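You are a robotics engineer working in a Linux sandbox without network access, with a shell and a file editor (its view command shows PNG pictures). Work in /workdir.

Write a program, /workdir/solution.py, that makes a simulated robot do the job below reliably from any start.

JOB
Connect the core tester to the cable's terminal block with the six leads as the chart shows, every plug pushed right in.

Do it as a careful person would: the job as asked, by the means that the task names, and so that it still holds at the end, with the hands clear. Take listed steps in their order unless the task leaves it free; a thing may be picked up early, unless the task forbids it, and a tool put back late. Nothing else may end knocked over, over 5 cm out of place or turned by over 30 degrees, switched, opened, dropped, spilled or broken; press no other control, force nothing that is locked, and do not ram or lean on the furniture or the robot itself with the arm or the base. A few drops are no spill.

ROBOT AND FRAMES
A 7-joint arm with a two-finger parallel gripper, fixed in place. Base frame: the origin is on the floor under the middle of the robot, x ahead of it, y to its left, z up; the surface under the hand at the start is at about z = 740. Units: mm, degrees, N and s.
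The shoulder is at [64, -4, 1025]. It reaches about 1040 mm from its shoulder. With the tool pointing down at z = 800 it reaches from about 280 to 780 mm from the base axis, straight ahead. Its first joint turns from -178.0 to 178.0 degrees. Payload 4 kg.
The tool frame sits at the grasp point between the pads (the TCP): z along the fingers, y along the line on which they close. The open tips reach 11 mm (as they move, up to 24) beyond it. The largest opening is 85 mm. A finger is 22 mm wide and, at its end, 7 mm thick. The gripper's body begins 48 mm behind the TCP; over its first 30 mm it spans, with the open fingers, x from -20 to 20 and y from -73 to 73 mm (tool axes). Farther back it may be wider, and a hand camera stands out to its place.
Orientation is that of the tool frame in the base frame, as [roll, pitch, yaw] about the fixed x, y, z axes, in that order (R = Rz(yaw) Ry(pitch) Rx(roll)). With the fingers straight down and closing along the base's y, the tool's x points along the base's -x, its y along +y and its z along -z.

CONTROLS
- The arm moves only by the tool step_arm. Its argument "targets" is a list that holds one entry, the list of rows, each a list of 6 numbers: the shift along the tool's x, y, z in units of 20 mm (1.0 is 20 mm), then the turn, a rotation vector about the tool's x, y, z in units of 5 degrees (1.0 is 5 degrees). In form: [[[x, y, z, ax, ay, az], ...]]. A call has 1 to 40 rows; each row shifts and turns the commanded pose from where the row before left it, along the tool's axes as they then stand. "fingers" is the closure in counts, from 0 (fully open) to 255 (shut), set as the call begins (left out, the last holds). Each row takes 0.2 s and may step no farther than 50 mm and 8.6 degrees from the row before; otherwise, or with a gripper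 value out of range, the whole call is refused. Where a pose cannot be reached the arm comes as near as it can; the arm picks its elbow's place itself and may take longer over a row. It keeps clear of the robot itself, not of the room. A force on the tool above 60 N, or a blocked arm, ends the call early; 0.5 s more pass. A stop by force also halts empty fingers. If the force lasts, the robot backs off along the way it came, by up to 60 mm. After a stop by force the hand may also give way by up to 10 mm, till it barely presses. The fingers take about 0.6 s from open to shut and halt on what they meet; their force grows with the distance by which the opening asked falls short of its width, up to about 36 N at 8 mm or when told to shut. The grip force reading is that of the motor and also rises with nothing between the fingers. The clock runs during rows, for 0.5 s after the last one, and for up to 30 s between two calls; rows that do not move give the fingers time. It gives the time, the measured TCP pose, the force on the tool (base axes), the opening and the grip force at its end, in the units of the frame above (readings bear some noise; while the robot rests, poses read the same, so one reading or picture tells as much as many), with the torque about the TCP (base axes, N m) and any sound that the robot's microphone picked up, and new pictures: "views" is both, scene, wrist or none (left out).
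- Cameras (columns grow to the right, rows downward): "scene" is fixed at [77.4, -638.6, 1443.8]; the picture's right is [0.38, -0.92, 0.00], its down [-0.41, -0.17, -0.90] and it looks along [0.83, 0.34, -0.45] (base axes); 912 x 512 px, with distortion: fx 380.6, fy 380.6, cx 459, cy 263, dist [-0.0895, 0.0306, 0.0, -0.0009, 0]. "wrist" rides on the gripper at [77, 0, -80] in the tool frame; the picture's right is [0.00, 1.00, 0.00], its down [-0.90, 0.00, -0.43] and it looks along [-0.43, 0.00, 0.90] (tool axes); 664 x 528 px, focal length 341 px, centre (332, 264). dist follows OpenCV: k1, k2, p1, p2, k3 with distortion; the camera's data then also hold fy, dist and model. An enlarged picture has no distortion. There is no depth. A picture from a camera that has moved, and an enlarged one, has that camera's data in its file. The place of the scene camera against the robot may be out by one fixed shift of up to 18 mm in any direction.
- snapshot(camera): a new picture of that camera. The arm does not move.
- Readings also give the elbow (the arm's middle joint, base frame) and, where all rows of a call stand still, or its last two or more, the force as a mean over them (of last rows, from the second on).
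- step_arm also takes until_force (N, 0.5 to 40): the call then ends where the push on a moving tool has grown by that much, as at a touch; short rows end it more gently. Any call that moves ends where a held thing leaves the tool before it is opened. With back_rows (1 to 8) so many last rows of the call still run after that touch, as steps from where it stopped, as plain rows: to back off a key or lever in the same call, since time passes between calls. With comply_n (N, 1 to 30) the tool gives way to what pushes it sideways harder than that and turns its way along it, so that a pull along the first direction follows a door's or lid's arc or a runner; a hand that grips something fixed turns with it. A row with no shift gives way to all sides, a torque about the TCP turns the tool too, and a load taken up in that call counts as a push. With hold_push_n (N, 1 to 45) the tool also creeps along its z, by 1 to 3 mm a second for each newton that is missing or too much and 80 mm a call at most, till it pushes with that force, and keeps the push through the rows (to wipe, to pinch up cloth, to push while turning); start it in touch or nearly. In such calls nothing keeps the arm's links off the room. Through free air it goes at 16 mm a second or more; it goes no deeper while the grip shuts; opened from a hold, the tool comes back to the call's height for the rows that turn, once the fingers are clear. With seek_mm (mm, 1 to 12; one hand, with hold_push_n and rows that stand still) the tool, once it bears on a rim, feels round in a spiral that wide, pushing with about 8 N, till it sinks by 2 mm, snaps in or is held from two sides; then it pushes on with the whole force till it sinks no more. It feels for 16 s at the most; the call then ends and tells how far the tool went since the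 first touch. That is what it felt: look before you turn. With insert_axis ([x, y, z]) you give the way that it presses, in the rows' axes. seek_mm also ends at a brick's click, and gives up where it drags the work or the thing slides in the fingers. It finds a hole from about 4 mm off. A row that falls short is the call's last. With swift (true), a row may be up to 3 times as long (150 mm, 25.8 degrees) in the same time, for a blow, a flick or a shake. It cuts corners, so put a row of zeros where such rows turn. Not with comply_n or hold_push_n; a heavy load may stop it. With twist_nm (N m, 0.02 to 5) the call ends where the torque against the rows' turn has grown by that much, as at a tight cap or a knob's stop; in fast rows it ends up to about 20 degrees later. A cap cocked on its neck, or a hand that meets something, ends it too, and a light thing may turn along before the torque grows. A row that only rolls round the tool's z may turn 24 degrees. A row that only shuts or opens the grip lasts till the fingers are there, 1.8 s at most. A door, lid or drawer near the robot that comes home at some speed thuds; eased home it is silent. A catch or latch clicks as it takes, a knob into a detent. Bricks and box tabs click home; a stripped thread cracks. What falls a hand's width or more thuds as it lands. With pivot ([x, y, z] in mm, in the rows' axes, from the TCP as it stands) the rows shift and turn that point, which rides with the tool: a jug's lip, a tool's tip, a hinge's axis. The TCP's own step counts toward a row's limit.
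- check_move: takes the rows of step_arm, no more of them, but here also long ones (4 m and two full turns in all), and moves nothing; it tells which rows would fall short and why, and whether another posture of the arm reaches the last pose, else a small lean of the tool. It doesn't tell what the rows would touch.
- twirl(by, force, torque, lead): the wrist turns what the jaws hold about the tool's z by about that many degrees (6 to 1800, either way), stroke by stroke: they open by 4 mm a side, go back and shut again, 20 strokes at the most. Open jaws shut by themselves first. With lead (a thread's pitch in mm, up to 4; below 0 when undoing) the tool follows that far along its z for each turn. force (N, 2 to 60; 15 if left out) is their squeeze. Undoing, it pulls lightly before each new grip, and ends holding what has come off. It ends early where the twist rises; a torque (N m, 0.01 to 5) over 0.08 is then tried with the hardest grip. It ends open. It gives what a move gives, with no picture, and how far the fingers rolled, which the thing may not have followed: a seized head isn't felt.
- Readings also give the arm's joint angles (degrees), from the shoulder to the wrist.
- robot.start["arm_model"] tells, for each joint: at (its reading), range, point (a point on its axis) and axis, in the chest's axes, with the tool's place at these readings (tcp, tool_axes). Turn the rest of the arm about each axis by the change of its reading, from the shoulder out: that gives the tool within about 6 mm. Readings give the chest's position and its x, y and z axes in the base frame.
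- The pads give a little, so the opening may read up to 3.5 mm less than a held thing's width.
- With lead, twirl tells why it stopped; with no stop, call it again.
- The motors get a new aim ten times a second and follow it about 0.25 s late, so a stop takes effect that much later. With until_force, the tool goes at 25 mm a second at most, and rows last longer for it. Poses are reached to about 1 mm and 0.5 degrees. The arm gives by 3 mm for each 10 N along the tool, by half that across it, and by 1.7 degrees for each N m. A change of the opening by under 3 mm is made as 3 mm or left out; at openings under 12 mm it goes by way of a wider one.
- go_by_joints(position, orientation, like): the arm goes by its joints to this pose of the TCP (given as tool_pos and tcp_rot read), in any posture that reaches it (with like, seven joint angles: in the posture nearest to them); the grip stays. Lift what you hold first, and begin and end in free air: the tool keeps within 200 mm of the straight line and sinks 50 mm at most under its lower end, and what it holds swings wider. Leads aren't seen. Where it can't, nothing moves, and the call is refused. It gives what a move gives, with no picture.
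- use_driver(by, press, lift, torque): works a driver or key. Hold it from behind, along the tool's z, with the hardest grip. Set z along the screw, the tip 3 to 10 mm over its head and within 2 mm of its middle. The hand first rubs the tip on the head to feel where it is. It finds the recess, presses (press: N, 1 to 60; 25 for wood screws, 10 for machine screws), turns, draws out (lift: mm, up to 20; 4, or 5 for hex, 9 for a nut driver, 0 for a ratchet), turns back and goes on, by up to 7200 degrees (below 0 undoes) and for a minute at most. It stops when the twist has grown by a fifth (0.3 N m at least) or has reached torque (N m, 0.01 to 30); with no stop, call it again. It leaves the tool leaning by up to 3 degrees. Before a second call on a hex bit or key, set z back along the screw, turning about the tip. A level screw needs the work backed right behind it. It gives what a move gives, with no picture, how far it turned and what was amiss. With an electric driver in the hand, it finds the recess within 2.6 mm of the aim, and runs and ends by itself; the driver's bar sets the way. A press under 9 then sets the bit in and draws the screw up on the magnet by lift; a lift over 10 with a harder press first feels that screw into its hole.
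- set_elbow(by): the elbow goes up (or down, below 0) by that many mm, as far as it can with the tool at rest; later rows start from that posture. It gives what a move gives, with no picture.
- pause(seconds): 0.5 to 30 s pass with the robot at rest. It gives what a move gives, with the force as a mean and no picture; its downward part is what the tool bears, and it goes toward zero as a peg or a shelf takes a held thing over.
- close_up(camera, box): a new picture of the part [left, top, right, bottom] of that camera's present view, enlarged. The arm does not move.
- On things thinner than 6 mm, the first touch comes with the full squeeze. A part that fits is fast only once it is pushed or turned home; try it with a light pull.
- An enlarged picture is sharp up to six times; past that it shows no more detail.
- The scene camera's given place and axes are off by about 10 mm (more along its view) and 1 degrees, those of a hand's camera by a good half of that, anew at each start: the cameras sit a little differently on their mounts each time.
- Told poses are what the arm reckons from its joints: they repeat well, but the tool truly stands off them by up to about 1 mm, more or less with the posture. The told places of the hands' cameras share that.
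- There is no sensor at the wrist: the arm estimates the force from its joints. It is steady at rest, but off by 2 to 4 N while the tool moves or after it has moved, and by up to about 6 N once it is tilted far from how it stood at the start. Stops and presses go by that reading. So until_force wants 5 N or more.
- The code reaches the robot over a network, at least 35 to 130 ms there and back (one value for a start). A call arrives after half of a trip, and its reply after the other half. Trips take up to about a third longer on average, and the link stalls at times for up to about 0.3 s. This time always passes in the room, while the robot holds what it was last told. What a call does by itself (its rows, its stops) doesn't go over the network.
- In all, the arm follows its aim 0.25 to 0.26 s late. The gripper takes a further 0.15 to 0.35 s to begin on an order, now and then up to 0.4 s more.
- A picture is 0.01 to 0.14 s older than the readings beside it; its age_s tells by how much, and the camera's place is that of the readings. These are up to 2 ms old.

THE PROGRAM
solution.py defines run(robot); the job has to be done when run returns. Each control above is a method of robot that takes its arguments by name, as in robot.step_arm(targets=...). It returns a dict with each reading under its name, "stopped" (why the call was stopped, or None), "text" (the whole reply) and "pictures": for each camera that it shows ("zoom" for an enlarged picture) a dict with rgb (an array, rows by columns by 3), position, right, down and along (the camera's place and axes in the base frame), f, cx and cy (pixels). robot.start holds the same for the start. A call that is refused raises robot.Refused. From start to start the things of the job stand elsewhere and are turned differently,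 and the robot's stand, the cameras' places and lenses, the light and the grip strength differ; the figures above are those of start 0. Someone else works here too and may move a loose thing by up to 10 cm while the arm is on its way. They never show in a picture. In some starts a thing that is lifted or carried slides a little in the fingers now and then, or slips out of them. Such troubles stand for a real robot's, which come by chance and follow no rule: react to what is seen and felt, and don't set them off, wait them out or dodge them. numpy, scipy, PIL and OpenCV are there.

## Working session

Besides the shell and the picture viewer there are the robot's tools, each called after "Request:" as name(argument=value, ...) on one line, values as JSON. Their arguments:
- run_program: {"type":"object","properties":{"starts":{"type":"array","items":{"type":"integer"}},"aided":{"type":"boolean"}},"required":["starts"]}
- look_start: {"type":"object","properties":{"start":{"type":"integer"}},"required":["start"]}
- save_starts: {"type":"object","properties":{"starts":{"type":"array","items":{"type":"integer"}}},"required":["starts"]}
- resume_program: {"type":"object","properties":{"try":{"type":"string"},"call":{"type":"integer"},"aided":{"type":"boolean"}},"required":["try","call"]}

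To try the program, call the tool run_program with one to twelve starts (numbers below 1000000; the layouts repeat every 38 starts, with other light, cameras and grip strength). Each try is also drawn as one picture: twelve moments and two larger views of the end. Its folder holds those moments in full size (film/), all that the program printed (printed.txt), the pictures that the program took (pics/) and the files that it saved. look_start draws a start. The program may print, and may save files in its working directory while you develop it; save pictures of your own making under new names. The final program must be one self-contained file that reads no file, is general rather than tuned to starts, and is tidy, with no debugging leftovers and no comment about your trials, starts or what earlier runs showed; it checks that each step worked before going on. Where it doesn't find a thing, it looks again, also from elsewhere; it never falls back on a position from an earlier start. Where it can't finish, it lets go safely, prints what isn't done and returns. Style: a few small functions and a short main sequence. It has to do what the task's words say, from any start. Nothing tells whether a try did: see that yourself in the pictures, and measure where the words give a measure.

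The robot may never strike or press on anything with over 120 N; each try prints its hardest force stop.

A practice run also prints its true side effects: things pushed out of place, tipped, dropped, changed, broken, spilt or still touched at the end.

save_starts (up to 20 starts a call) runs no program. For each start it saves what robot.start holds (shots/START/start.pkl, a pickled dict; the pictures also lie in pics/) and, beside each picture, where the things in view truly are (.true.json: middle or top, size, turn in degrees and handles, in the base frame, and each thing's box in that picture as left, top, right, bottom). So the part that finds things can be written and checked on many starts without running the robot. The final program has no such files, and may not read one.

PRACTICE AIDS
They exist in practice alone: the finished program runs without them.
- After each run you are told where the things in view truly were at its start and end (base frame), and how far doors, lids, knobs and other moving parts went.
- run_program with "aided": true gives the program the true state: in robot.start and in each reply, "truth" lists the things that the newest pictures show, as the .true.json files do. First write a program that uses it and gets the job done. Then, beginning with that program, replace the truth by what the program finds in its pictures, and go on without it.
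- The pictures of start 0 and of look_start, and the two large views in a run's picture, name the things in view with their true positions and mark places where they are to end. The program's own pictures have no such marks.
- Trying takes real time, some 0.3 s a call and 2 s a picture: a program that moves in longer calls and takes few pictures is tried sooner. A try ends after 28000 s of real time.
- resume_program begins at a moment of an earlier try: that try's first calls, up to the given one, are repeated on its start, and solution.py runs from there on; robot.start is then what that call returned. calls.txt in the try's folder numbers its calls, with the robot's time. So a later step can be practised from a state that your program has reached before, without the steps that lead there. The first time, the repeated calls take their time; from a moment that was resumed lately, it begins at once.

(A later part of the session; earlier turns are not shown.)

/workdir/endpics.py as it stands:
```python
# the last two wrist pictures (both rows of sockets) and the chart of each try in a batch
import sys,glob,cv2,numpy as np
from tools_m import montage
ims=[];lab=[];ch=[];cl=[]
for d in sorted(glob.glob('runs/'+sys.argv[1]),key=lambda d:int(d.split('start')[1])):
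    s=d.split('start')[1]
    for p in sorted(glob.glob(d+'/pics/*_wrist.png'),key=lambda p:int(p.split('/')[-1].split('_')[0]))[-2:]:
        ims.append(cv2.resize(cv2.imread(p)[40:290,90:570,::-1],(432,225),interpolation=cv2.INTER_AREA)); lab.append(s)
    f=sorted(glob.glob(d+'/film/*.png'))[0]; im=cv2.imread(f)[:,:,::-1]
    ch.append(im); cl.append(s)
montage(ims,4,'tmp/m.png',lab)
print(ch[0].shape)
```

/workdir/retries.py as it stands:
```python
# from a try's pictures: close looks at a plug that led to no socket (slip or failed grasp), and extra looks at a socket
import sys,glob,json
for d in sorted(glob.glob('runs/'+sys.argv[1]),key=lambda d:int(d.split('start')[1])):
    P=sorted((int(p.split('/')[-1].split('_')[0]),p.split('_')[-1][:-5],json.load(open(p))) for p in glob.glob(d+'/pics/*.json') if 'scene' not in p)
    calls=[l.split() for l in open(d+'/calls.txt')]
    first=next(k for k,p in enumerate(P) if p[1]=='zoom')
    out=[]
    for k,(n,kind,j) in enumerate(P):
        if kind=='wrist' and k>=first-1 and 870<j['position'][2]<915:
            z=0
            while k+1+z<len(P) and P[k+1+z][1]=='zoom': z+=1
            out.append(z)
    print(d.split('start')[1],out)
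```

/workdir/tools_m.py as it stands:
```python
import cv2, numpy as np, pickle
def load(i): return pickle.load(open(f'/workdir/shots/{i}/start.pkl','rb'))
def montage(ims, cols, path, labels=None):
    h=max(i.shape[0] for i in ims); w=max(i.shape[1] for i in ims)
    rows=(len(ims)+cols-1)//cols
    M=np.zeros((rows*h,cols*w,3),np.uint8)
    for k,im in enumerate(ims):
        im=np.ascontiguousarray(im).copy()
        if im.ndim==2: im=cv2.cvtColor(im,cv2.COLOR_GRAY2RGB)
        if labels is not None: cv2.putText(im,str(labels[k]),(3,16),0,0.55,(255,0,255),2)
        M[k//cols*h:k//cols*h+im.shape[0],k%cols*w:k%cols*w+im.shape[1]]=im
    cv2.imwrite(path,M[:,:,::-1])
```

View /workdir/tmp/m.png

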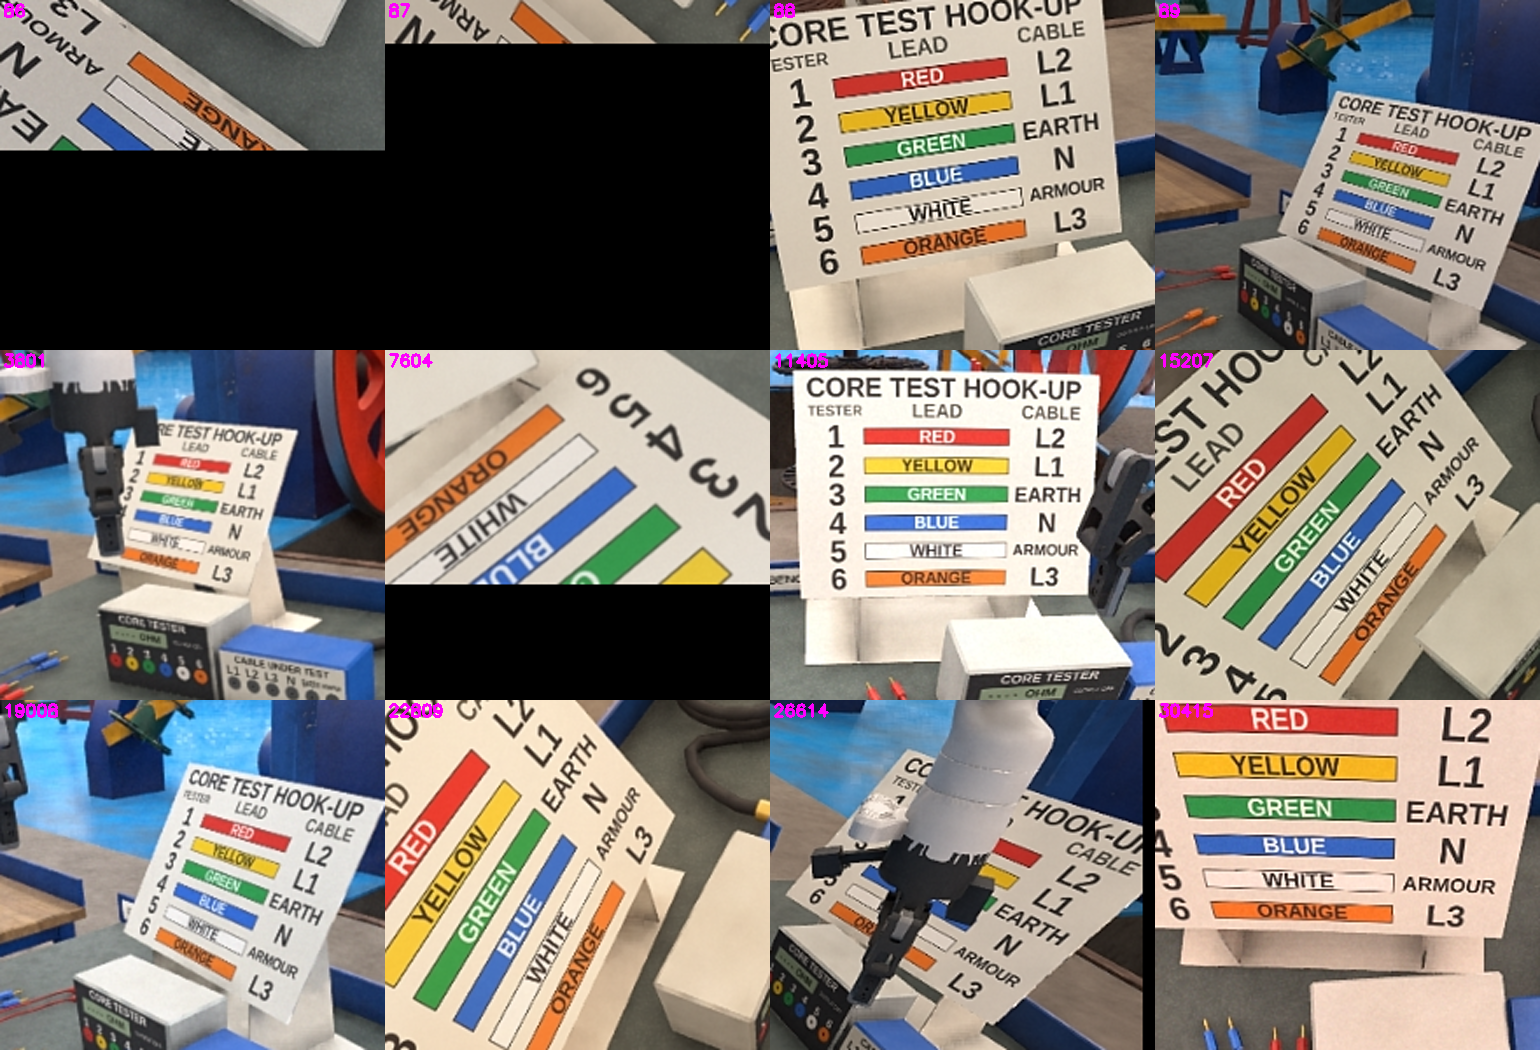

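```bash
cd /workdir; python3 - <<'E'
import glob,cv2
from tools_m import montage
ims=[];lab=[]
for s in (86,87,7604):
    d=f'runs/019_start{s}'
    for p in sorted(glob.glob(d+'/film/*.png'))[:1]:
        ims.append(cv2.resize(cv2.imread(p)[60:260,80:300,::-1],(550,500),interpolation=cv2.INTER_CUBIC)); lab.append(s)
montage(ims,3,'tmp/m.png',lab)
E
```

```text
(no output)
```

View /workdir/tmp/m.png

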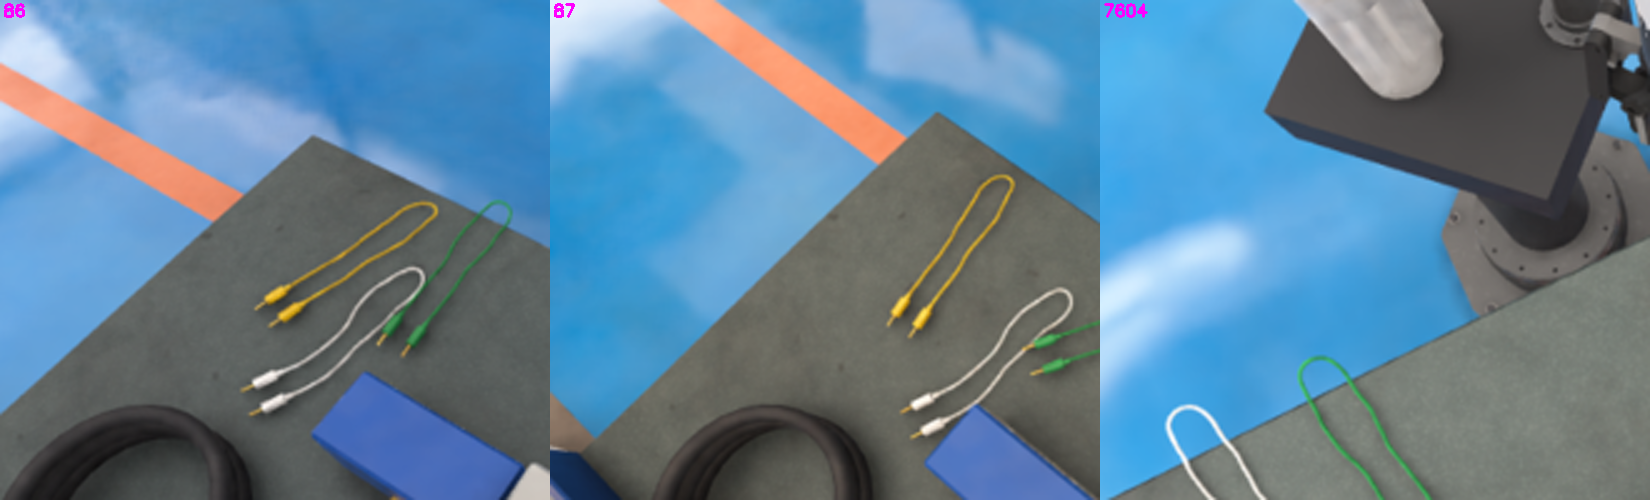

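Request:
run_program(starts=[38016,76017,114018,152019,190020,228021,266022,304023,342024,380025,418026,456027])

```text
start 38016: the program ran to its end; ended at 607 s after 389 calls; force stops 0; side effects: none; picture: runs/020_start38016/film.png
truly, at the start (base frame, mm): red lead middle [126.0, 647.0, 743.0]; red plug middle [225.0, 758.0, 747.0], turned -62.0 degrees; red plug middle [242.0, 725.0, 747.0], turned -62.0 degrees; yellow lead middle [656.0, 40.0, 747.0]; yellow plug middle [775.0, 126.0, 747.0], turned 125.0 degrees; yellow plug middle [794.0, 79.0, 747.0], turned 103.0 degrees; green lead middle [380.0, 135.0, 742.0]; green plug middle [483.0, 241.0, 747.0], turned -51.0 degrees; green plug middle [506.0, 211.0, 747.0], turned -51.0 degrees; blue lead middle [-76.0, 568.0, 742.0]; blue plug middle [44.0, 653.0, 747.0], turned -62.0 degrees; blue plug middle [62.0, 620.0, 747.0], turned -62.0 degrees; white lead middle [670.0, 113.0, 744.0]; white plug middle [743.0, 238.0, 746.0], turned -42.0 degrees; white plug middle [777.0, 218.0, 746.0], turned -35.0 degrees; orange lead middle [153.0, 412.0, 743.0]
truly, at the end (base frame, mm): red lead middle [302.0, 397.0, 764.0]; red plug middle [469.0, 380.0, 785.0], turned -45.0 degrees; red plug middle [286.0, 563.0, 785.0], turned -45.0 degrees; yellow lead middle [297.0, 368.0, 775.0]; yellow plug middle [309.0, 539.0, 785.0], turned 135.0 degrees; yellow plug middle [446.0, 403.0, 785.0], turned 135.0 degrees; green lead middle [349.0, 328.0, 760.0]; green plug middle [333.0, 516.0, 785.0], turned -45.0 degrees; green plug middle [539.0, 310.0, 785.0], turned -45.0 degrees; blue lead middle [352.0, 337.0, 763.0]; blue plug middle [516.0, 333.0, 785.0], turned -45.0 degrees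; blue plug middle [356.0, 493.0, 785.0], turned -45.0 degrees; white lead middle [397.0, 321.0, 771.0]; white plug middle [379.0, 469.0, 785.0], turned -45.0 degrees; white plug middle [562.0, 286.0, 785.0], turned -45.0 degrees; orange lead middle [349.0, 303.0, 756.0]

start 76017: the program ran to its end; ended at 613 s after 416 calls; force stops 0; side effects: none; picture: runs/020_start76017/film.png
truly, at the start (base frame, mm): red lead middle [0.0, 526.0, 744.0]; red plug middle [106.0, 623.0, 747.0], turned -53.0 degrees; red plug middle [123.0, 608.0, 747.0], turned -56.0 degrees; yellow lead middle [645.0, 8.0, 743.0]; yellow plug middle [740.0, 121.0, 747.0], turned -47.0 degrees; yellow plug middle [766.0, 93.0, 747.0], turned -47.0 degrees; green lead middle [468.0, 28.0, 742.0]; green plug middle [528.0, 162.0, 747.0], turned -31.0 degrees; green plug middle [560.0, 142.0, 747.0], turned -31.0 degrees; blue lead middle [98.0, 693.0, 743.0]; blue plug middle [146.0, 828.0, 747.0], turned -18.0 degrees; blue plug middle [182.0, 816.0, 747.0], turned -18.0 degrees; white lead middle [619.0, 164.0, 743.0]; white plug middle [743.0, 243.0, 747.0], turned -65.0 degrees; white plug middle [759.0, 209.0, 747.0], turned -65.0 degrees; orange lead middle [80.0, 515.0, 743.0]
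truly, at the end (base frame, mm): red lead middle [287.0, 382.0, 760.0]; red plug middle [286.0, 562.0, 785.0], turned -45.0 degrees; red plug middle [469.0, 379.0, 785.0], turned -45.0 degrees; yellow lead middle [292.0, 385.0, 763.0]; yellow plug middle [446.0, 403.0, 785.0], turned -45.0 degrees; yellow plug middle [309.0, 539.0, 785.0], turned -45.0 degrees; green lead middle [368.0, 389.0, 761.0]; green plug middle [539.0, 309.0, 785.0], turned -45.0 degrees; green plug middle [333.0, 516.0, 785.0], turned -45.0 degrees; blue lead middle [352.0, 328.0, 765.0]; blue plug middle [516.0, 333.0, 785.0], turned -45.0 degrees; blue plug middle [356.0, 492.0, 785.0], turned -45.0 degrees; white lead middle [395.0, 302.0, 760.0]; white plug middle [562.0, 286.0, 785.0], turned -45.0 degrees; white plug middle [379.0, 469.0, 785.0], turned -45.0 degrees; orange lead middle [350.0, 300.0, 758.0]

start 114018: the program ran to its end; ended at 528 s after 354 calls; force stops 0; side effects: none; picture: runs/020_start114018/film.png
truly, at the start (base frame, mm): red lead middle [500.0, 369.0, 743.0]; red plug middle [648.0, 385.0, 747.0], turned -105.0 degrees; red plug middle [639.0, 348.0, 747.0], turned -105.0 degrees; yellow lead middle [434.0, -483.0, 743.0]; yellow plug middle [564.0, -414.0, 747.0], turned -69.0 degrees; yellow plug middle [577.0, -450.0, 747.0], turned -69.0 degrees; green lead middle [323.0, -261.0, 743.0]; green plug middle [446.0, -180.0, 747.0], turned -64.0 degrees; green plug middle [462.0, -214.0, 747.0], turned -64.0 degrees; blue lead middle [289.0, 433.0, 741.0]; blue plug middle [436.0, 428.0, 747.0], turned -99.0 degrees; blue plug middle [430.0, 391.0, 747.0], turned -99.0 degrees; white lead middle [482.0, -286.0, 743.0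]; white plug middle [629.0, -308.0, 747.0], turned -120.0 degrees; white plug middle [610.0, -341.0, 747.0], turned -120.0 degrees; orange lead middle [335.0, 123.0, 743.0]
truly, at the end (base frame, mm): red lead middle [444.0, 67.0, 764.0]; red plug middle [550.0, -63.0, 785.0], turned -90.0 degrees; red plug middle [550.0, 195.0, 785.0], turned -90.0 degrees; yellow lead middle [427.0, 65.0, 763.0]; yellow plug middle [550.0, -31.0, 785.0], turned -90.0 degrees; yellow plug middle [550.0, 162.0, 785.0], turned -90.0 degrees; green lead middle [430.0, -15.0, 760.0]; green plug middle [550.0, 129.0, 785.0], turned -90.0 degrees; green plug middle [550.0, -163.0, 785.0], turned -90.0 degrees; blue lead middle [426.0, -10.0, 770.0]; blue plug middle [550.0, -130.0, 785.0], turned -90.0 degrees; blue plug middle [550.0, 96.0, 785.0], turned -90.0 degrees; white lead middle [439.0, -66.0, 763.0]; white plug middle [550.0, -196.0, 785.0], turned -90.0 degrees; white plug middle [550.0, 63.0, 785.0], turned -90.0 degrees; orange lead middle [410.0, -32.0, 759.0]

start 152019: the program ran to its end; ended at 696 s after 455 calls; force stops 0; side effects: none; picture: runs/020_start152019/film.png
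truly, at the start (base frame, mm): red lead middle [530.0, 242.0, 745.0]; red plug middle [647.0, 322.0, 747.0], turned -55.0 degrees; red plug middle [669.0, 291.0, 747.0], turned -55.0 degrees; yellow lead middle [475.0, -512.0, 743.0]; yellow plug middle [588.0, -418.0, 747.0], turned -58.0 degrees; yellow plug middle [608.0, -451.0, 747.0], turned -58.0 degrees; green lead middle [352.0, -189.0, 743.0]; green plug middle [497.0, -214.0, 747.0], turned -107.0 degrees; green plug middle [486.0, -250.0, 747.0], turned -107.0 degrees; blue lead middle [438.0, 383.0, 743.0]; blue plug middle [546.0, 483.0, 747.0], turned -55.0 degrees; blue plug middle [568.0, 452.0, 747.0], turned -55.0 degrees; white lead middle [428.0, -321.0, 743.0]; white plug middle [572.0, -290.0, 747.0], turned -85.0 degrees; white plug middle [575.0, -328.0, 747.0], turned -85.0 degrees; orange lead middle [369.0, 226.0, 743.0]
truly, at the end (base frame, mm): red lead middle [468.0, 57.0, 773.0]; red plug middle [550.0, -64.0, 785.0], turned -90.0 degrees; red plug middle [550.0, 195.0, 785.0], turned -90.0 degrees; yellow lead middle [429.0, 66.0, 758.0]; yellow plug middle [550.0, -31.0, 785.0], turned -90.0 degrees; yellow plug middle [550.0, 162.0, 785.0], turned -90.0 degrees; green lead middle [453.0, -15.0, 760.0]; green plug middle [550.0, -162.0, 785.0], turned -90.0 degrees; green plug middle [550.0, 129.0, 785.0], turned -90.0 degrees; blue lead middle [433.0, -17.0, 761.0]; blue plug middle [550.0, -130.0, 785.0], turned -90.0 degrees; blue plug middle [550.0, 96.0, 785.0], turned -90.0 degrees; white lead middle [443.0, -65.0, 759.0]; white plug middle [550.0, -196.0, 785.0], turned -90.0 degrees; white plug middle [550.0, 63.0, 785.0], turned -90.0 degrees; orange lead middle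 [408.0, -32.0, 762.0]

start 190020: the program ran to its end; ended at 573 s after 379 calls; force stops 0; side effects: none; picture: runs/020_start190020/film.png
truly, at the start (base frame, mm): red lead middle [510.0, 470.0, 743.0]; red plug middle [657.0, 470.0, 747.0], turned -97.0 degrees; red plug middle [652.0, 432.0, 747.0], turned -97.0 degrees; yellow lead middle [540.0, -341.0, 743.0]; yellow plug middle [654.0, -248.0, 747.0], turned -58.0 degrees; yellow plug middle [674.0, -280.0, 747.0], turned -58.0 degrees; green lead middle [290.0, -148.0, 742.0]; green plug middle [429.0, -100.0, 747.0], turned -78.0 degrees; green plug middle [437.0, -137.0, 747.0], turned -78.0 degrees; blue lead middle [307.0, 503.0, 742.0]; blue plug middle [452.0, 528.0, 747.0], turned -88.0 degrees; blue plug middle [453.0, 490.0, 747.0], turned -88.0 degrees; white lead middle [355.0, -252.0, 743.0]; white plug middle [499.0, -223.0, 747.0], turned -86.0 degrees; white plug middle [502.0, -261.0, 747.0], turned -86.0 degrees; orange lead middle [313.0, 303.0, 742.0]
truly, at the end (base frame, mm): red lead middle [440.0, 168.0, 766.0]; red plug middle [550.0, 37.0, 785.0], turned -90.0 degrees; red plug middle [550.0, 295.0, 785.0], turned -90.0 degrees; yellow lead middle [426.0, 164.0, 763.0]; yellow plug middle [550.0, 69.0, 785.0], turned -90.0 degrees; yellow plug middle [550.0, 262.0, 785.0], turned -90.0 degrees; green lead middle [449.0, 80.0, 764.0]; green plug middle [550.0, -62.0, 785.0], turned -90.0 degrees; green plug middle [550.0, 229.0, 785.0], turned -90.0 degrees; blue lead middle [418.0, 79.0, 763.0]; blue plug middle [550.0, 196.0, 785.0], turned -90.0 degrees; blue plug middle [550.0, -29.0, 785.0], turned -91.0 degrees; white lead middle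 [442.0, 34.0, 763.0]; white plug middle [550.0, -96.0, 785.0], turned -90.0 degrees; white plug middle [550.0, 163.0, 785.0], turned -90.0 degrees; orange lead middle [419.0, 73.0, 759.0]

start 228021: the program ran to its end; ended at 537 s after 352 calls; force stops 0; side effects: none; picture: runs/020_start228021/film.png
truly, at the start (base frame, mm): red lead middle [88.0, 489.0, 742.0]; red plug middle [172.0, 610.0, 747.0], turned -42.0 degrees; red plug middle [200.0, 585.0, 747.0], turned -42.0 degrees; yellow lead middle [784.0, 120.0, 743.0]; yellow plug middle [793.0, 266.0, 747.0], turned -11.0 degrees; yellow plug middle [831.0, 259.0, 747.0], turned -11.0 degrees; green lead middle [475.0, 82.0, 742.0]; green plug middle [502.0, 223.0, 747.0], turned -18.0 degrees; green plug middle [539.0, 216.0, 747.0], turned -24.0 degrees; blue lead middle [82.0, 726.0, 743.0]; blue plug middle [196.0, 818.0, 747.0], turned -58.0 degrees; blue plug middle [216.0, 786.0, 747.0], turned -58.0 degrees; white lead middle [539.0, 43.0, 743.0]; white plug middle [655.0, 141.0, 746.0], turned -53.0 degrees; white plug middle [668.0, 101.0, 746.0], turned -51.0 degrees; orange lead middle [199.0, 535.0, 743.0]
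truly, at the end (base frame, mm): red lead middle [373.0, 395.0, 764.0]; red plug middle [540.0, 379.0, 785.0], turned -45.0 degrees; red plug middle [357.0, 562.0, 785.0], turned -45.0 degrees; yellow lead middle [361.0, 383.0, 763.0]; yellow plug middle [517.0, 403.0, 785.0], turned -45.0 degrees; yellow plug middle [380.0, 539.0, 785.0], turned -45.0 degrees; green lead middle [421.0, 328.0, 760.0]; green plug middle [403.0, 516.0, 785.0], turned -45.0 degrees; green plug middle [610.0, 309.0, 785.0], turned -45.0 degrees; blue lead middle [421.0, 329.0, 766.0]; blue plug middle [587.0, 333.0, 785.0], turned -45.0 degrees; blue plug middle [427.0, 492.0, 785.0], turned -45.0 degrees; white lead middle [466.0, 304.0, 763.0]; white plug middle [633.0, 286.0, 785.0], turned -45.0 degrees; white plug middle [450.0, 469.0, 785.0], turned -45.0 degrees; orange lead middle [421.0, 310.0, 762.0]

start 266022: the program ran to its end; ended at 550 s after 369 calls; force stops 0; side effects: none; picture: runs/020_start266022/film.png
truly, at the start (base frame, mm): red lead middle [377.0, 313.0, 743.0]; red plug middle [528.0, 321.0, 747.0], turned -90.0 degrees; red plug middle [517.0, 283.0, 747.0], turned -98.0 degrees; yellow lead middle [505.0, -484.0, 743.0]; yellow plug middle [651.0, -501.0, 747.0], turned -104.0 degrees; yellow plug middle [642.0, -538.0, 747.0], turned -104.0 degrees; green lead middle [296.0, -177.0, 742.0]; green plug middle [442.0, -165.0, 747.0], turned -93.0 degrees; green plug middle [440.0, -202.0, 747.0], turned -93.0 degrees; blue lead middle [440.0, 374.0, 743.0]; blue plug middle [582.0, 412.0, 747.0], turned -83.0 degrees; blue plug middle [587.0, 374.0, 747.0], turned -83.0 degrees; white lead middle [494.0, -384.0, 743.0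]; white plug middle [640.0, -366.0, 747.0], turned -90.0 degrees; white plug middle [640.0, -404.0, 747.0], turned -90.0 degrees; orange lead middle [374.0, 218.0, 743.0]
truly, at the end (base frame, mm): red lead middle [455.0, 8.0, 769.0]; red plug middle [550.0, 145.0, 785.0], turned -90.0 degrees; red plug middle [550.0, -114.0, 785.0], turned -90.0 degrees; yellow lead middle [425.0, 14.0, 767.0]; yellow plug middle [550.0, -81.0, 785.0], turned -90.0 degrees; yellow plug middle [550.0, 112.0, 785.0], turned -90.0 degrees; green lead middle [432.0, -64.0, 758.0]; green plug middle [550.0, 79.0, 785.0], turned -90.0 degrees; green plug middle [550.0, -213.0, 785.0], turned -90.0 degrees; blue lead middle [432.0, -63.0, 764.0]; blue plug middle [550.0, -179.0, 785.0], turned -90.0 degrees; blue plug middle [550.0, 46.0, 785.0], turned -90.0 degrees; white lead middle [439.0, -118.0, 764.0]; white plug middle [550.0, -246.0, 785.0], turned -90.0 degrees; white plug middle [550.0, 13.0, 785.0], turned -89.0 degrees; orange lead middle [410.0, -86.0, 760.0]

start 304023: the program ran to its end; ended at 609 s after 403 calls; force stops 0; side effects: none; picture: runs/020_start304023/film.png
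truly, at the start (base frame, mm): red lead middle [333.0, 427.0, 743.0]; red plug middle [478.0, 405.0, 747.0], turned -106.0 degrees; red plug middle [468.0, 368.0, 747.0], turned -106.0 degrees; yellow lead middle [519.0, -423.0, 743.0]; yellow plug middle [653.0, -361.0, 747.0], turned -73.0 degrees; yellow plug middle [664.0, -398.0, 747.0], turned -73.0 degrees; green lead middle [341.0, -258.0, 743.0]; green plug middle [458.0, -170.0, 747.0], turned -60.0 degrees; green plug middle [477.0, -203.0, 747.0], turned -60.0 degrees; blue lead middle [330.0, 555.0, 743.0]; blue plug middle [464.0, 494.0, 747.0], turned -122.0 degrees; blue plug middle [444.0, 462.0, 747.0], turned -122.0 degrees; white lead middle [495.0, -184.0, 745.0]; white plug middle [640.0, -214.0, 747.0], turned -124.0 degrees; white plug middle [618.0, -246.0, 747.0], turned -124.0 degrees; orange lead middle [300.0, 242.0, 742.0]
truly, at the end (base frame, mm): red lead middle [443.0, 116.0, 761.0]; red plug middle [550.0, -13.0, 785.0], turned -90.0 degrees; red plug middle [550.0, 245.0, 785.0], turned -90.0 degrees; yellow lead middle [422.0, 88.0, 775.0]; yellow plug middle [550.0, 19.0, 785.0], turned -90.0 degrees; yellow plug middle [550.0, 212.0, 785.0], turned -90.0 degrees; green lead middle [440.0, 30.0, 770.0]; green plug middle [550.0, -113.0, 785.0], turned -90.0 degrees; green plug middle [550.0, 179.0, 785.0], turned -90.0 degrees; blue lead middle [432.0, 37.0, 762.0]; blue plug middle [550.0, -80.0, 785.0], turned -90.0 degrees; blue plug middle [550.0, 146.0, 785.0], turned -90.0 degrees; white lead middle [453.0, -6.0, 771.0]; white plug middle [550.0, 113.0, 785.0], turned -90.0 degrees; white plug middle [550.0, -146.0, 785.0], turned 90.0 degrees; orange lead middle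 [420.0, 16.0, 757.0]

start 342024: the program ran to its end; ended at 605 s after 388 calls; force stops 0; side effects: none; picture: runs/020_start342024/film.png
truly, at the start (base frame, mm): red lead middle [194.0, 615.0, 744.0]; red plug middle [208.0, 760.0, 747.0], turned -13.0 degrees; red plug middle [245.0, 751.0, 747.0], turned -13.0 degrees; yellow lead middle [639.0, 118.0, 743.0]; yellow plug middle [737.0, 229.0, 747.0], turned -49.0 degrees; yellow plug middle [762.0, 200.0, 747.0], turned -49.0 degrees; green lead middle [371.0, 173.0, 743.0]; green plug middle [504.0, 236.0, 747.0], turned -72.0 degrees; green plug middle [516.0, 199.0, 747.0], turned -72.0 degrees; blue lead middle [89.0, 572.0, 743.0]; blue plug middle [98.0, 717.0, 747.0], turned -10.0 degrees; blue plug middle [136.0, 713.0, 747.0], turned -11.0 degrees; white lead middle [533.0, 125.0, 743.0]; white plug middle [665.0, 190.0, 747.0], turned -71.0 degrees; white plug middle [677.0, 155.0, 747.0], turned -72.0 degrees; orange lead middle [120.0, 467.0, 743.0]
truly, at the end (base frame, mm): red lead middle [307.0, 402.0, 764.0]; red plug middle [469.0, 379.0, 785.0], turned -45.0 degrees; red plug middle [286.0, 562.0, 785.0], turned -45.0 degrees; yellow lead middle [291.0, 382.0, 765.0]; yellow plug middle [446.0, 403.0, 785.0], turned -45.0 degrees; yellow plug middle [309.0, 539.0, 785.0], turned -45.0 degrees; green lead middle [353.0, 327.0, 759.0]; green plug middle [333.0, 516.0, 785.0], turned -45.0 degrees; green plug middle [539.0, 309.0, 785.0], turned -45.0 degrees; blue lead middle [353.0, 331.0, 761.0]; blue plug middle [516.0, 333.0, 785.0], turned -45.0 degrees; blue plug middle [356.0, 492.0, 785.0], turned -45.0 degrees; white lead middle [396.0,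 303.0, 771.0]; white plug middle [379.0, 469.0, 785.0], turned 135.0 degrees; white plug middle [562.0, 286.0, 785.0], turned 135.0 degrees; orange lead middle [352.0, 308.0, 762.0]

start 380025: the program ran to its end; ended at 1069 s after 601 calls; force stops 0; side effects: none; picture: runs/020_start380025/film.png
truly, at the start (base frame, mm): red lead middle [9.0, 515.0, 743.0]; red plug middle [112.0, 620.0, 747.0], turned -52.0 degrees; red plug middle [135.0, 590.0, 747.0], turned -52.0 degrees; yellow lead middle [574.0, 18.0, 744.0]; yellow plug middle [702.0, 88.0, 747.0], turned -68.0 degrees; yellow plug middle [715.0, 59.0, 747.0], turned -62.0 degrees; green lead middle [652.0, 141.0, 743.0]; green plug middle [670.0, 286.0, 747.0], turned -14.0 degrees; green plug middle [710.0, 279.0, 747.0], turned -15.0 degrees; blue lead middle [-58.0, 599.0, 743.0]; blue plug middle [55.0, 692.0, 747.0], turned -58.0 degrees; blue plug middle [76.0, 660.0, 747.0], turned -58.0 degrees; white lead middle [595.0, 77.0, 744.0]; white plug middle [667.0, 206.0, 747.0], turned -39.0 degrees; white plug middle [697.0, 182.0, 747.0], turned -37.0 degrees; orange lead middle [148.0, 446.0, 743.0]
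truly, at the end (base frame, mm): red lead middle [303.0, 396.0, 760.0]; red plug middle [469.0, 380.0, 785.0], turned -45.0 degrees; red plug middle [286.0, 563.0, 785.0], turned -45.0 degrees; yellow lead middle [393.0, 380.0, 789.0]; yellow plug middle [446.0, 403.0, 785.0], turned -45.0 degrees; yellow plug middle [309.0, 539.0, 785.0], turned -45.0 degrees; green lead middle [390.0, 371.0, 782.0]; green plug middle [539.0, 310.0, 785.0], turned 134.0 degrees; green plug middle [332.0, 516.0, 785.0], turned 135.0 degrees; blue lead middle [352.0, 331.0, 761.0]; blue plug middle [516.0, 333.0, 785.0], turned -45.0 degrees; blue plug middle [356.0, 493.0, 785.0], turned -45.0 degrees; white lead middle [412.0, 317.0, 775.0]; white plug middle [379.0, 469.0, 785.0], turned -45.0 degrees; white plug middle [562.0, 286.0, 785.0], turned -46.0 degrees; orange lead middle [354.0, 309.0, 756.0]

start 418026: the program ran to its end; ended at 562 s after 376 calls; force stops 0; side effects: none; picture: runs/020_start418026/film.png
truly, at the start (base frame, mm): red lead middle [392.0, 550.0, 744.0]; red plug middle [533.0, 504.0, 747.0], turned -107.0 degrees; red plug middle [518.0, 483.0, 747.0], turned -109.0 degrees; yellow lead middle [544.0, -310.0, 743.0]; yellow plug middle [691.0, -304.0, 747.0], turned -95.0 degrees; yellow plug middle [688.0, -342.0, 747.0], turned -95.0 degrees; green lead middle [396.0, -107.0, 743.0]; green plug middle [526.0, -40.0, 747.0], turned -70.0 degrees; green plug middle [539.0, -76.0, 747.0], turned -70.0 degrees; blue lead middle [480.0, 574.0, 743.0]; blue plug middle [624.0, 613.0, 747.0], turned -83.0 degrees; blue plug middle [626.0, 576.0, 747.0], turned -83.0 degrees; white lead middle [522.0, -193.0, 743.0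]; white plug middle [663.0, -151.0, 747.0], turned -81.0 degrees; white plug middle [669.0, -189.0, 747.0], turned -81.0 degrees; orange lead middle [401.0, 344.0, 743.0]
truly, at the end (base frame, mm): red lead middle [492.0, 216.0, 763.0]; red plug middle [600.0, 87.0, 785.0], turned -90.0 degrees; red plug middle [600.0, 345.0, 785.0], turned -90.0 degrees; yellow lead middle [475.0, 215.0, 765.0]; yellow plug middle [600.0, 120.0, 785.0], turned -90.0 degrees; yellow plug middle [600.0, 313.0, 785.0], turned -90.0 degrees; green lead middle [479.0, 134.0, 759.0]; green plug middle [600.0, 279.0, 785.0], turned -90.0 degrees; green plug middle [600.0, -12.0, 785.0], turned -90.0 degrees; blue lead middle [480.0, 137.0, 765.0]; blue plug middle [600.0, 21.0, 785.0], turned -90.0 degrees; blue plug middle [600.0, 246.0, 785.0], turned -90.0 degrees; white lead middle [491.0, 84.0, 764.0]; white plug middle [600.0, -45.0, 785.0], turned -90.0 degrees; white plug middle [600.0, 213.0, 785.0], turned -90.0 degrees; orange lead middle [468.0, 116.0, 758.0]

start 456027: the program ran to its end; ended at 525 s after 358 calls; force stops 0; side effects: none; picture: runs/020_start456027/film.png
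truly, at the start (base frame, mm): red lead middle [29.0, 602.0, 743.0]; red plug middle [125.0, 714.0, 747.0], turned -48.0 degrees; red plug middle [150.0, 686.0, 747.0], turned -48.0 degrees; yellow lead middle [641.0, 147.0, 743.0]; yellow plug middle [773.0, 215.0, 747.0], turned -81.0 degrees; yellow plug middle [779.0, 177.0, 747.0], turned -81.0 degrees; green lead middle [470.0, 143.0, 743.0]; green plug middle [545.0, 260.0, 747.0], turned -44.0 degrees; green plug middle [579.0, 250.0, 747.0], turned -45.0 degrees; blue lead middle [54.0, 703.0, 743.0]; blue plug middle [119.0, 828.0, 747.0], turned -22.0 degrees; blue plug middle [154.0, 814.0, 747.0], turned -22.0 degrees; white lead middle [514.0, 129.0, 744.0]; white plug middle [634.0, 218.0, 746.0], turned -59.0 degrees; white plug middle [646.0, 184.0, 746.0], turned -59.0 degrees; orange lead middle [137.0, 647.0, 743.0]
truly, at the end (base frame, mm): red lead middle [266.0, 429.0, 762.0]; red plug middle [434.0, 415.0, 785.0], turned -45.0 degrees; red plug middle [250.0, 598.0, 785.0], turned -45.0 degrees; yellow lead middle [253.0, 419.0, 763.0]; yellow plug middle [410.0, 438.0, 785.0], turned -45.0 degrees; yellow plug middle [274.0, 575.0, 785.0], turned -45.0 degrees; green lead middle [334.0, 377.0, 758.0]; green plug middle [504.0, 345.0, 785.0], turned -45.0 degrees; green plug middle [297.0, 551.0, 785.0], turned -45.0 degrees; blue lead middle [320.0, 371.0, 765.0]; blue plug middle [480.0, 368.0, 785.0], turned -45.0 degrees; blue plug middle [320.0, 528.0, 785.0], turned -45.0 degrees; white lead middle [356.0, 352.0, 765.0]; white plug middle [344.0, 505.0, 785.0], turned -45.0 degrees; white plug middle [527.0, 322.0, 785.0], turned -45.0 degrees; orange lead middle [329.0, 347.0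, 761.0]
```

```bash
cd /workdir; md5sum solution.py; cat runs/020_*/printed.txt | wc -c; python3 retries.py '020_*'; python3 endpics.py '020_*'; python3 - <<'E'
# the chart, straightened, from whichever picture of a try shows most of its two right columns
import glob,cv2,json,numpy as np
from tools_m import montage
ims=[];lab=[]
for d in sorted(glob.glob('runs/019_*')+glob.glob('runs/020_*'),key=lambda d:(d[:8],int(d.split('start')[1]))):
    W=sorted(glob.glob(d+'/pics/*_wrist.json'),key=lambda p:int(p.split('/')[-1].split('_')[0]))
    w=json.load(open(W[-2])); f=np.array(w['along'])*[1,1,0]; f/=np.linalg.norm(f); l=np.array([-f[1],f[0],0])
    o=np.array(w['position'])*[1,1,0]
    a,b=np.meshgrid(np.linspace(1,0,170),np.linspace(1,0,210),indexing='ij')
    P=o+f*(270+130*a)[...,None]+l*(-190+420*b)[...,None]+np.array([0,0,1.])*(810+330*a)[...,None]
    best=None
    for p in [d+'/pics/000_scene.json']+W:
        j=json.load(open(p)); q=(P-j['position'])@np.column_stack([j['right'],j['down'],j['along']])
        px=q[...,:2]/np.maximum(q[...,2:],1)*j['f']+[j['cx'],j['cy']]
        ok=((px>0)&(px<[2*j['cx'],2*j['cy']])).all(-1)&(q[...,2]>50)
        sc=ok[:,:].mean()+(0.0 if 'scene' in p else -0.3)
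        if best is None or sc>best[0]: best=(sc,p,px)
    im=cv2.imread(best[1][:-5]+'.png')[:,:,::-1]; px=np.float32(best[2])
    ims.append(cv2.remap(im,px[...,0],px[...,1],cv2.INTER_CUBIC)); lab.append(d.split('start')[1])
montage(ims,6,'tmp/m2.png',lab)
E
```

```text
89b89c5c23b415631308aaca27dc3bb3  solution.py
0
38016 [2, 2, 2, 2, 2, 2, 2, 2, 2, 2, 2, 2]
76017 [2, 2, 2, 2, 6, 2, 2, 2, 2, 2, 2, 2]
114018 [2, 2, 2, 2, 2, 2, 2, 2, 2, 2, 2, 2]
152019 [2, 2, 2, 2, 2, 2, 2, 2, 2, 2, 2, 6, 2]
190020 [2, 2, 2, 2, 2, 2, 2, 2, 2, 2, 2, 2]
228021 [2, 2, 2, 2, 2, 2, 2, 2, 2, 2, 2, 2]
266022 [2, 2, 2, 2, 0, 2, 2, 2, 2, 2, 2, 2, 2]
304023 [2, 2, 2, 2, 2, 2, 0, 2, 2, 2, 2, 2, 2]
342024 [2, 2, 2, 2, 2, 2, 2, 2, 2, 2, 2, 2]
380025 [2, 2, 2, 2, 2, 2, 2, 2, 2, 2, 0, 2, 2]
418026 [2, 0, 2, 2, 2, 2, 2, 2, 2, 2, 2, 2, 2]
456027 [2, 2, 2, 2, 2, 2, 2, 2, 2, 2, 2, 2]
(400, 640, 3)
```

View /workdir/tmp/m.png

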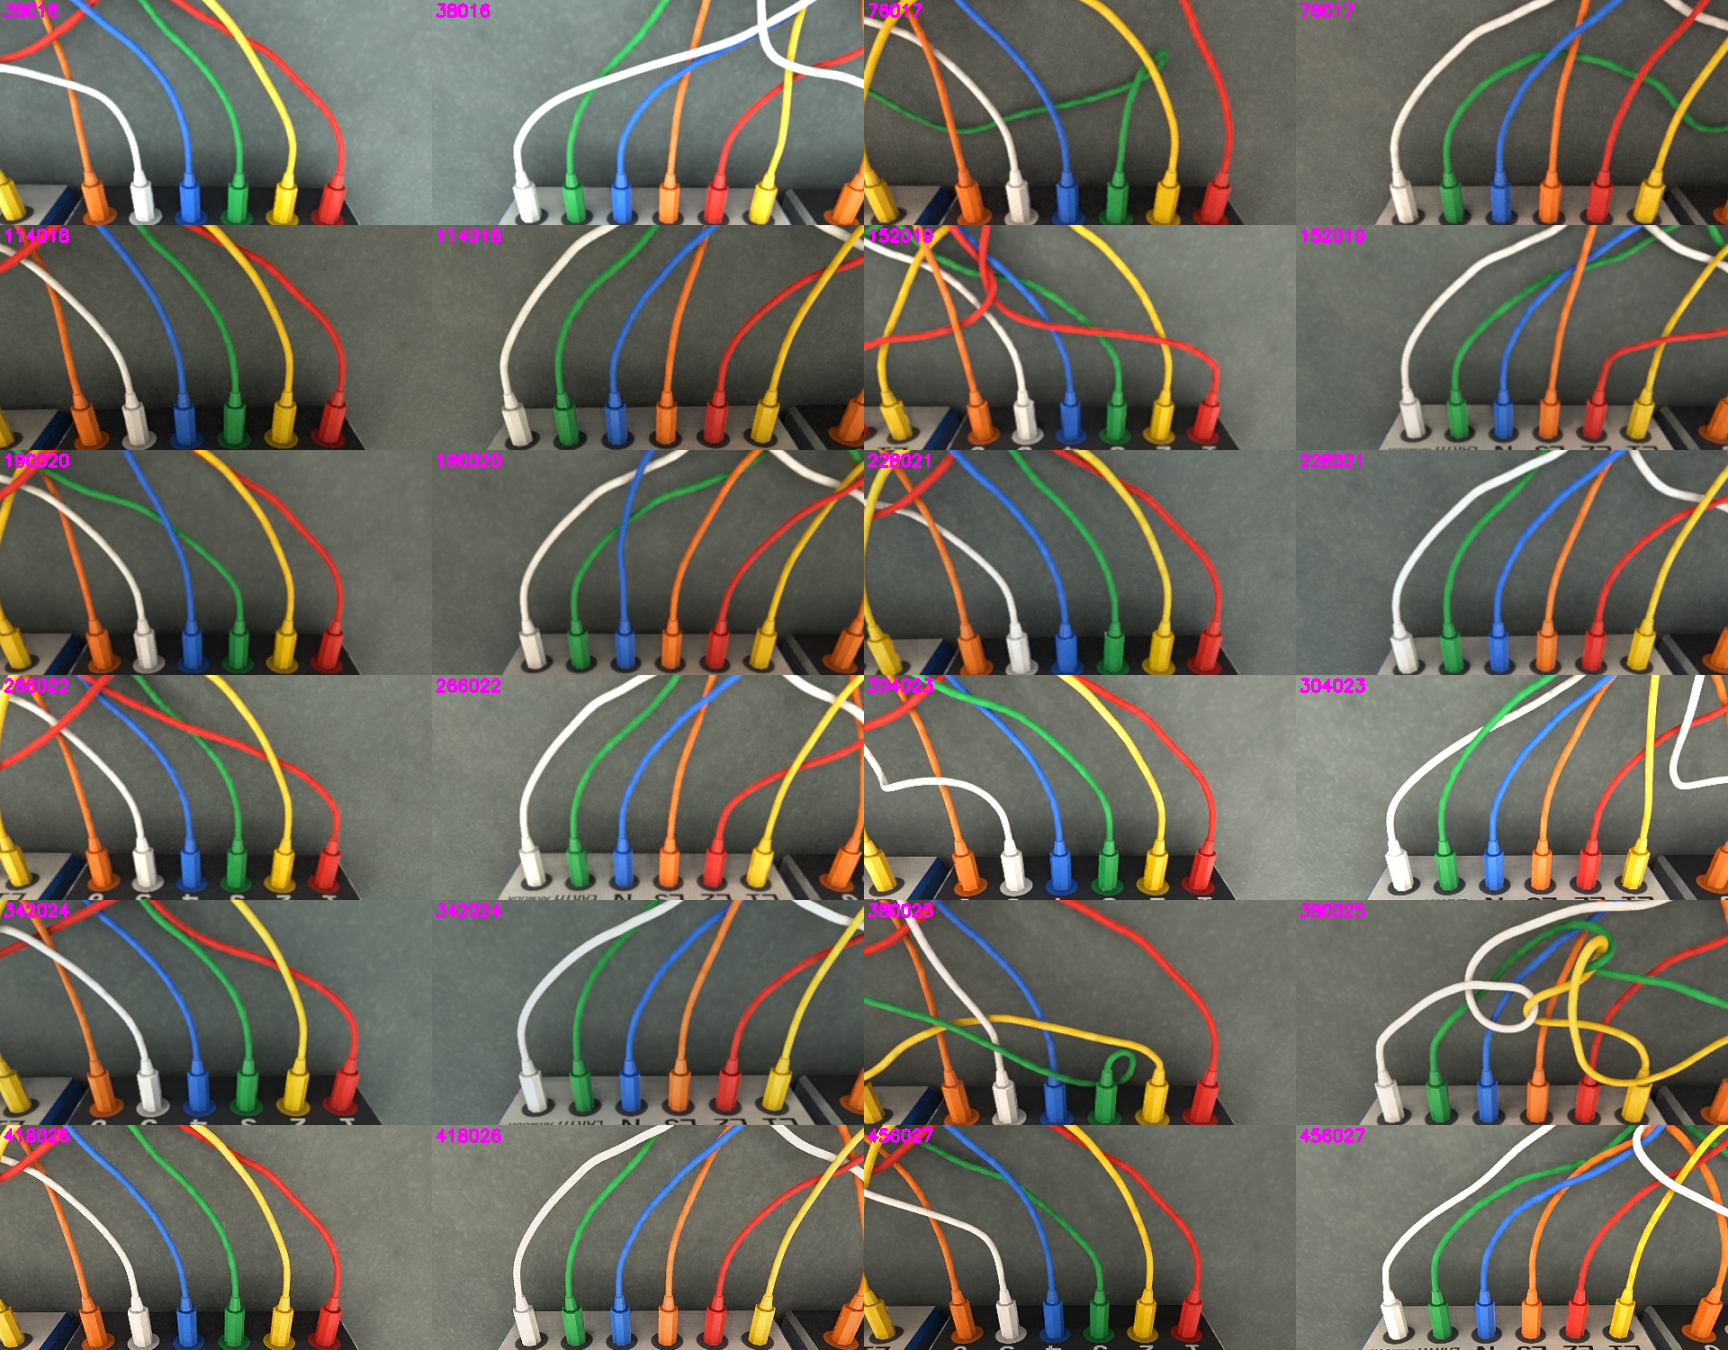

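View /workdir/tmp/m2.png

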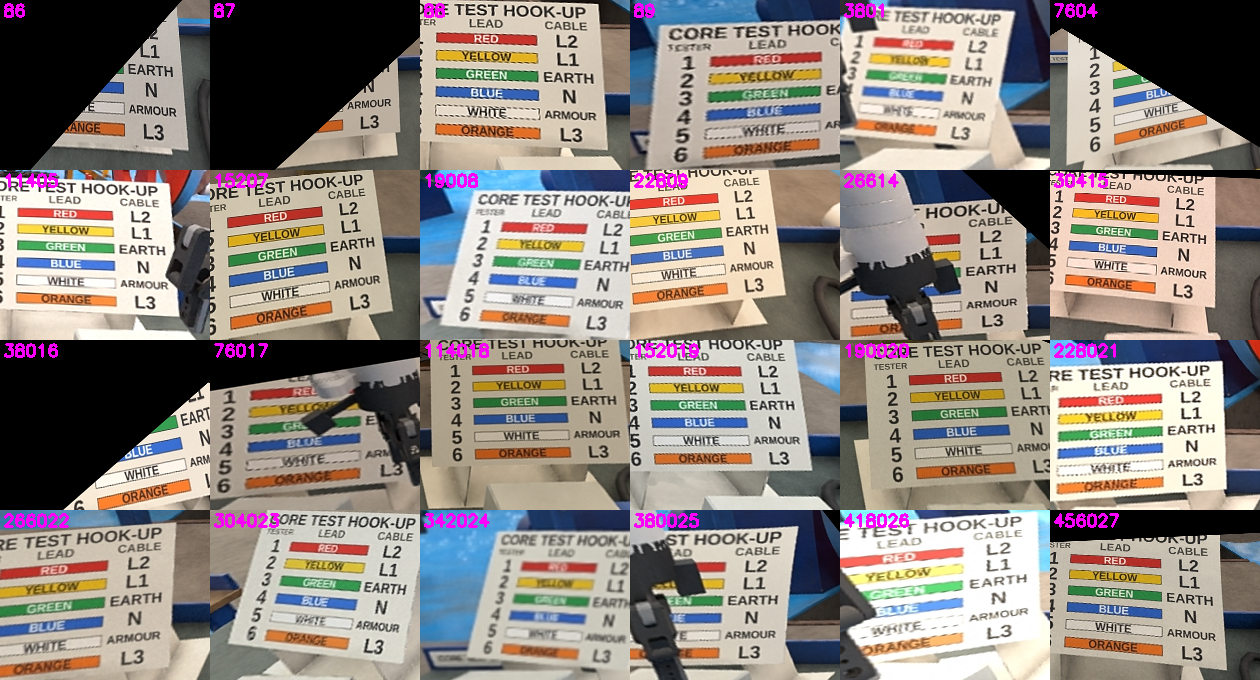

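```bash
cd /workdir; python3 - <<'E'
import glob,cv2,json,numpy as np
from tools_m import montage
ims=[];lab=[]
for s in (86,87,7604,38016,76017):
    d=(glob.glob(f'runs/019_start{s}')+glob.glob(f'runs/020_start{s}'))[0]
    W=sorted(glob.glob(d+'/pics/*_wrist.json'),key=lambda p:int(p.split('/')[-1].split('_')[0]))
    w=json.load(open(W[-2])); f=np.array(w['along'])*[1,1,0]; f/=np.linalg.norm(f); l=np.array([-f[1],f[0],0])
    o=np.array(w['position'])*[1,1,0]
    a,b=np.meshgrid(np.linspace(1,0,190),np.linspace(1,0,250),indexing='ij')
    P=o+f*(270+130*a)[...,None]+l*(-240+540*b)[...,None]+np.array([0,0,1.])*(810+350*a)[...,None]
    C=[]
    for p in W:
        j=json.load(open(p)); q=(P-j['position'])@np.column_stack([j['right'],j['down'],j['along']])
        px=np.float32(q[...,:2]/np.maximum(q[...,2:],1)*j['f']+[j['cx'],j['cy']])
        im=cv2.remap(cv2.imread(p[:-5]+'.png')[:,:,::-1],px[...,0],px[...,1],cv2.INTER_CUBIC); im[q[...,2]<50]=0
        C.append(((im[:,140:].min(2)>150).mean(),im))
    C.sort(key=lambda c:-c[0]); ims.append([c[1] for c in C[:2]]); lab.append(s)
montage([i[k] for k in (0,1) for i in ims],5,'tmp/m2.png',lab*2)
E
cmp solution.py runs/020_start456027/solution.py && cmp solution.py runs/019_start86/solution.py && echo "solution.py is the file that was tried"
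```

```text
solution.py is the file that was tried
```

View /workdir/tmp/m2.png

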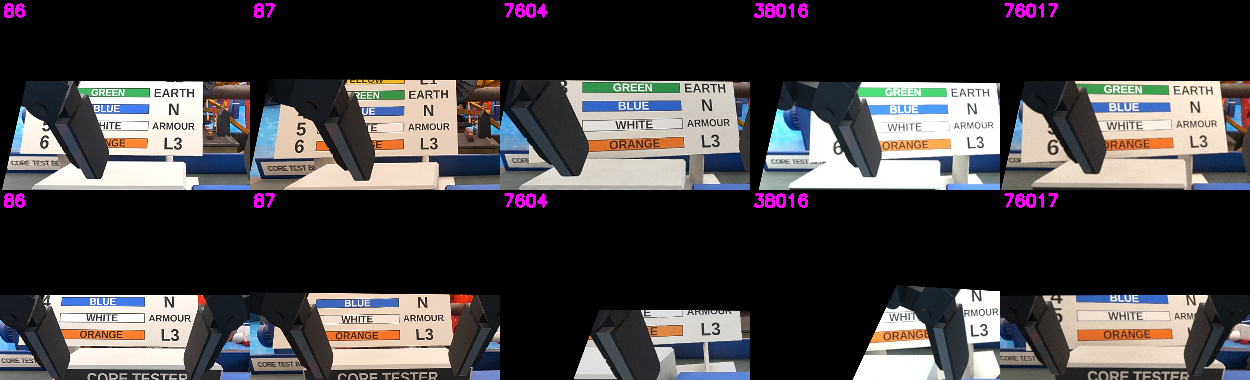

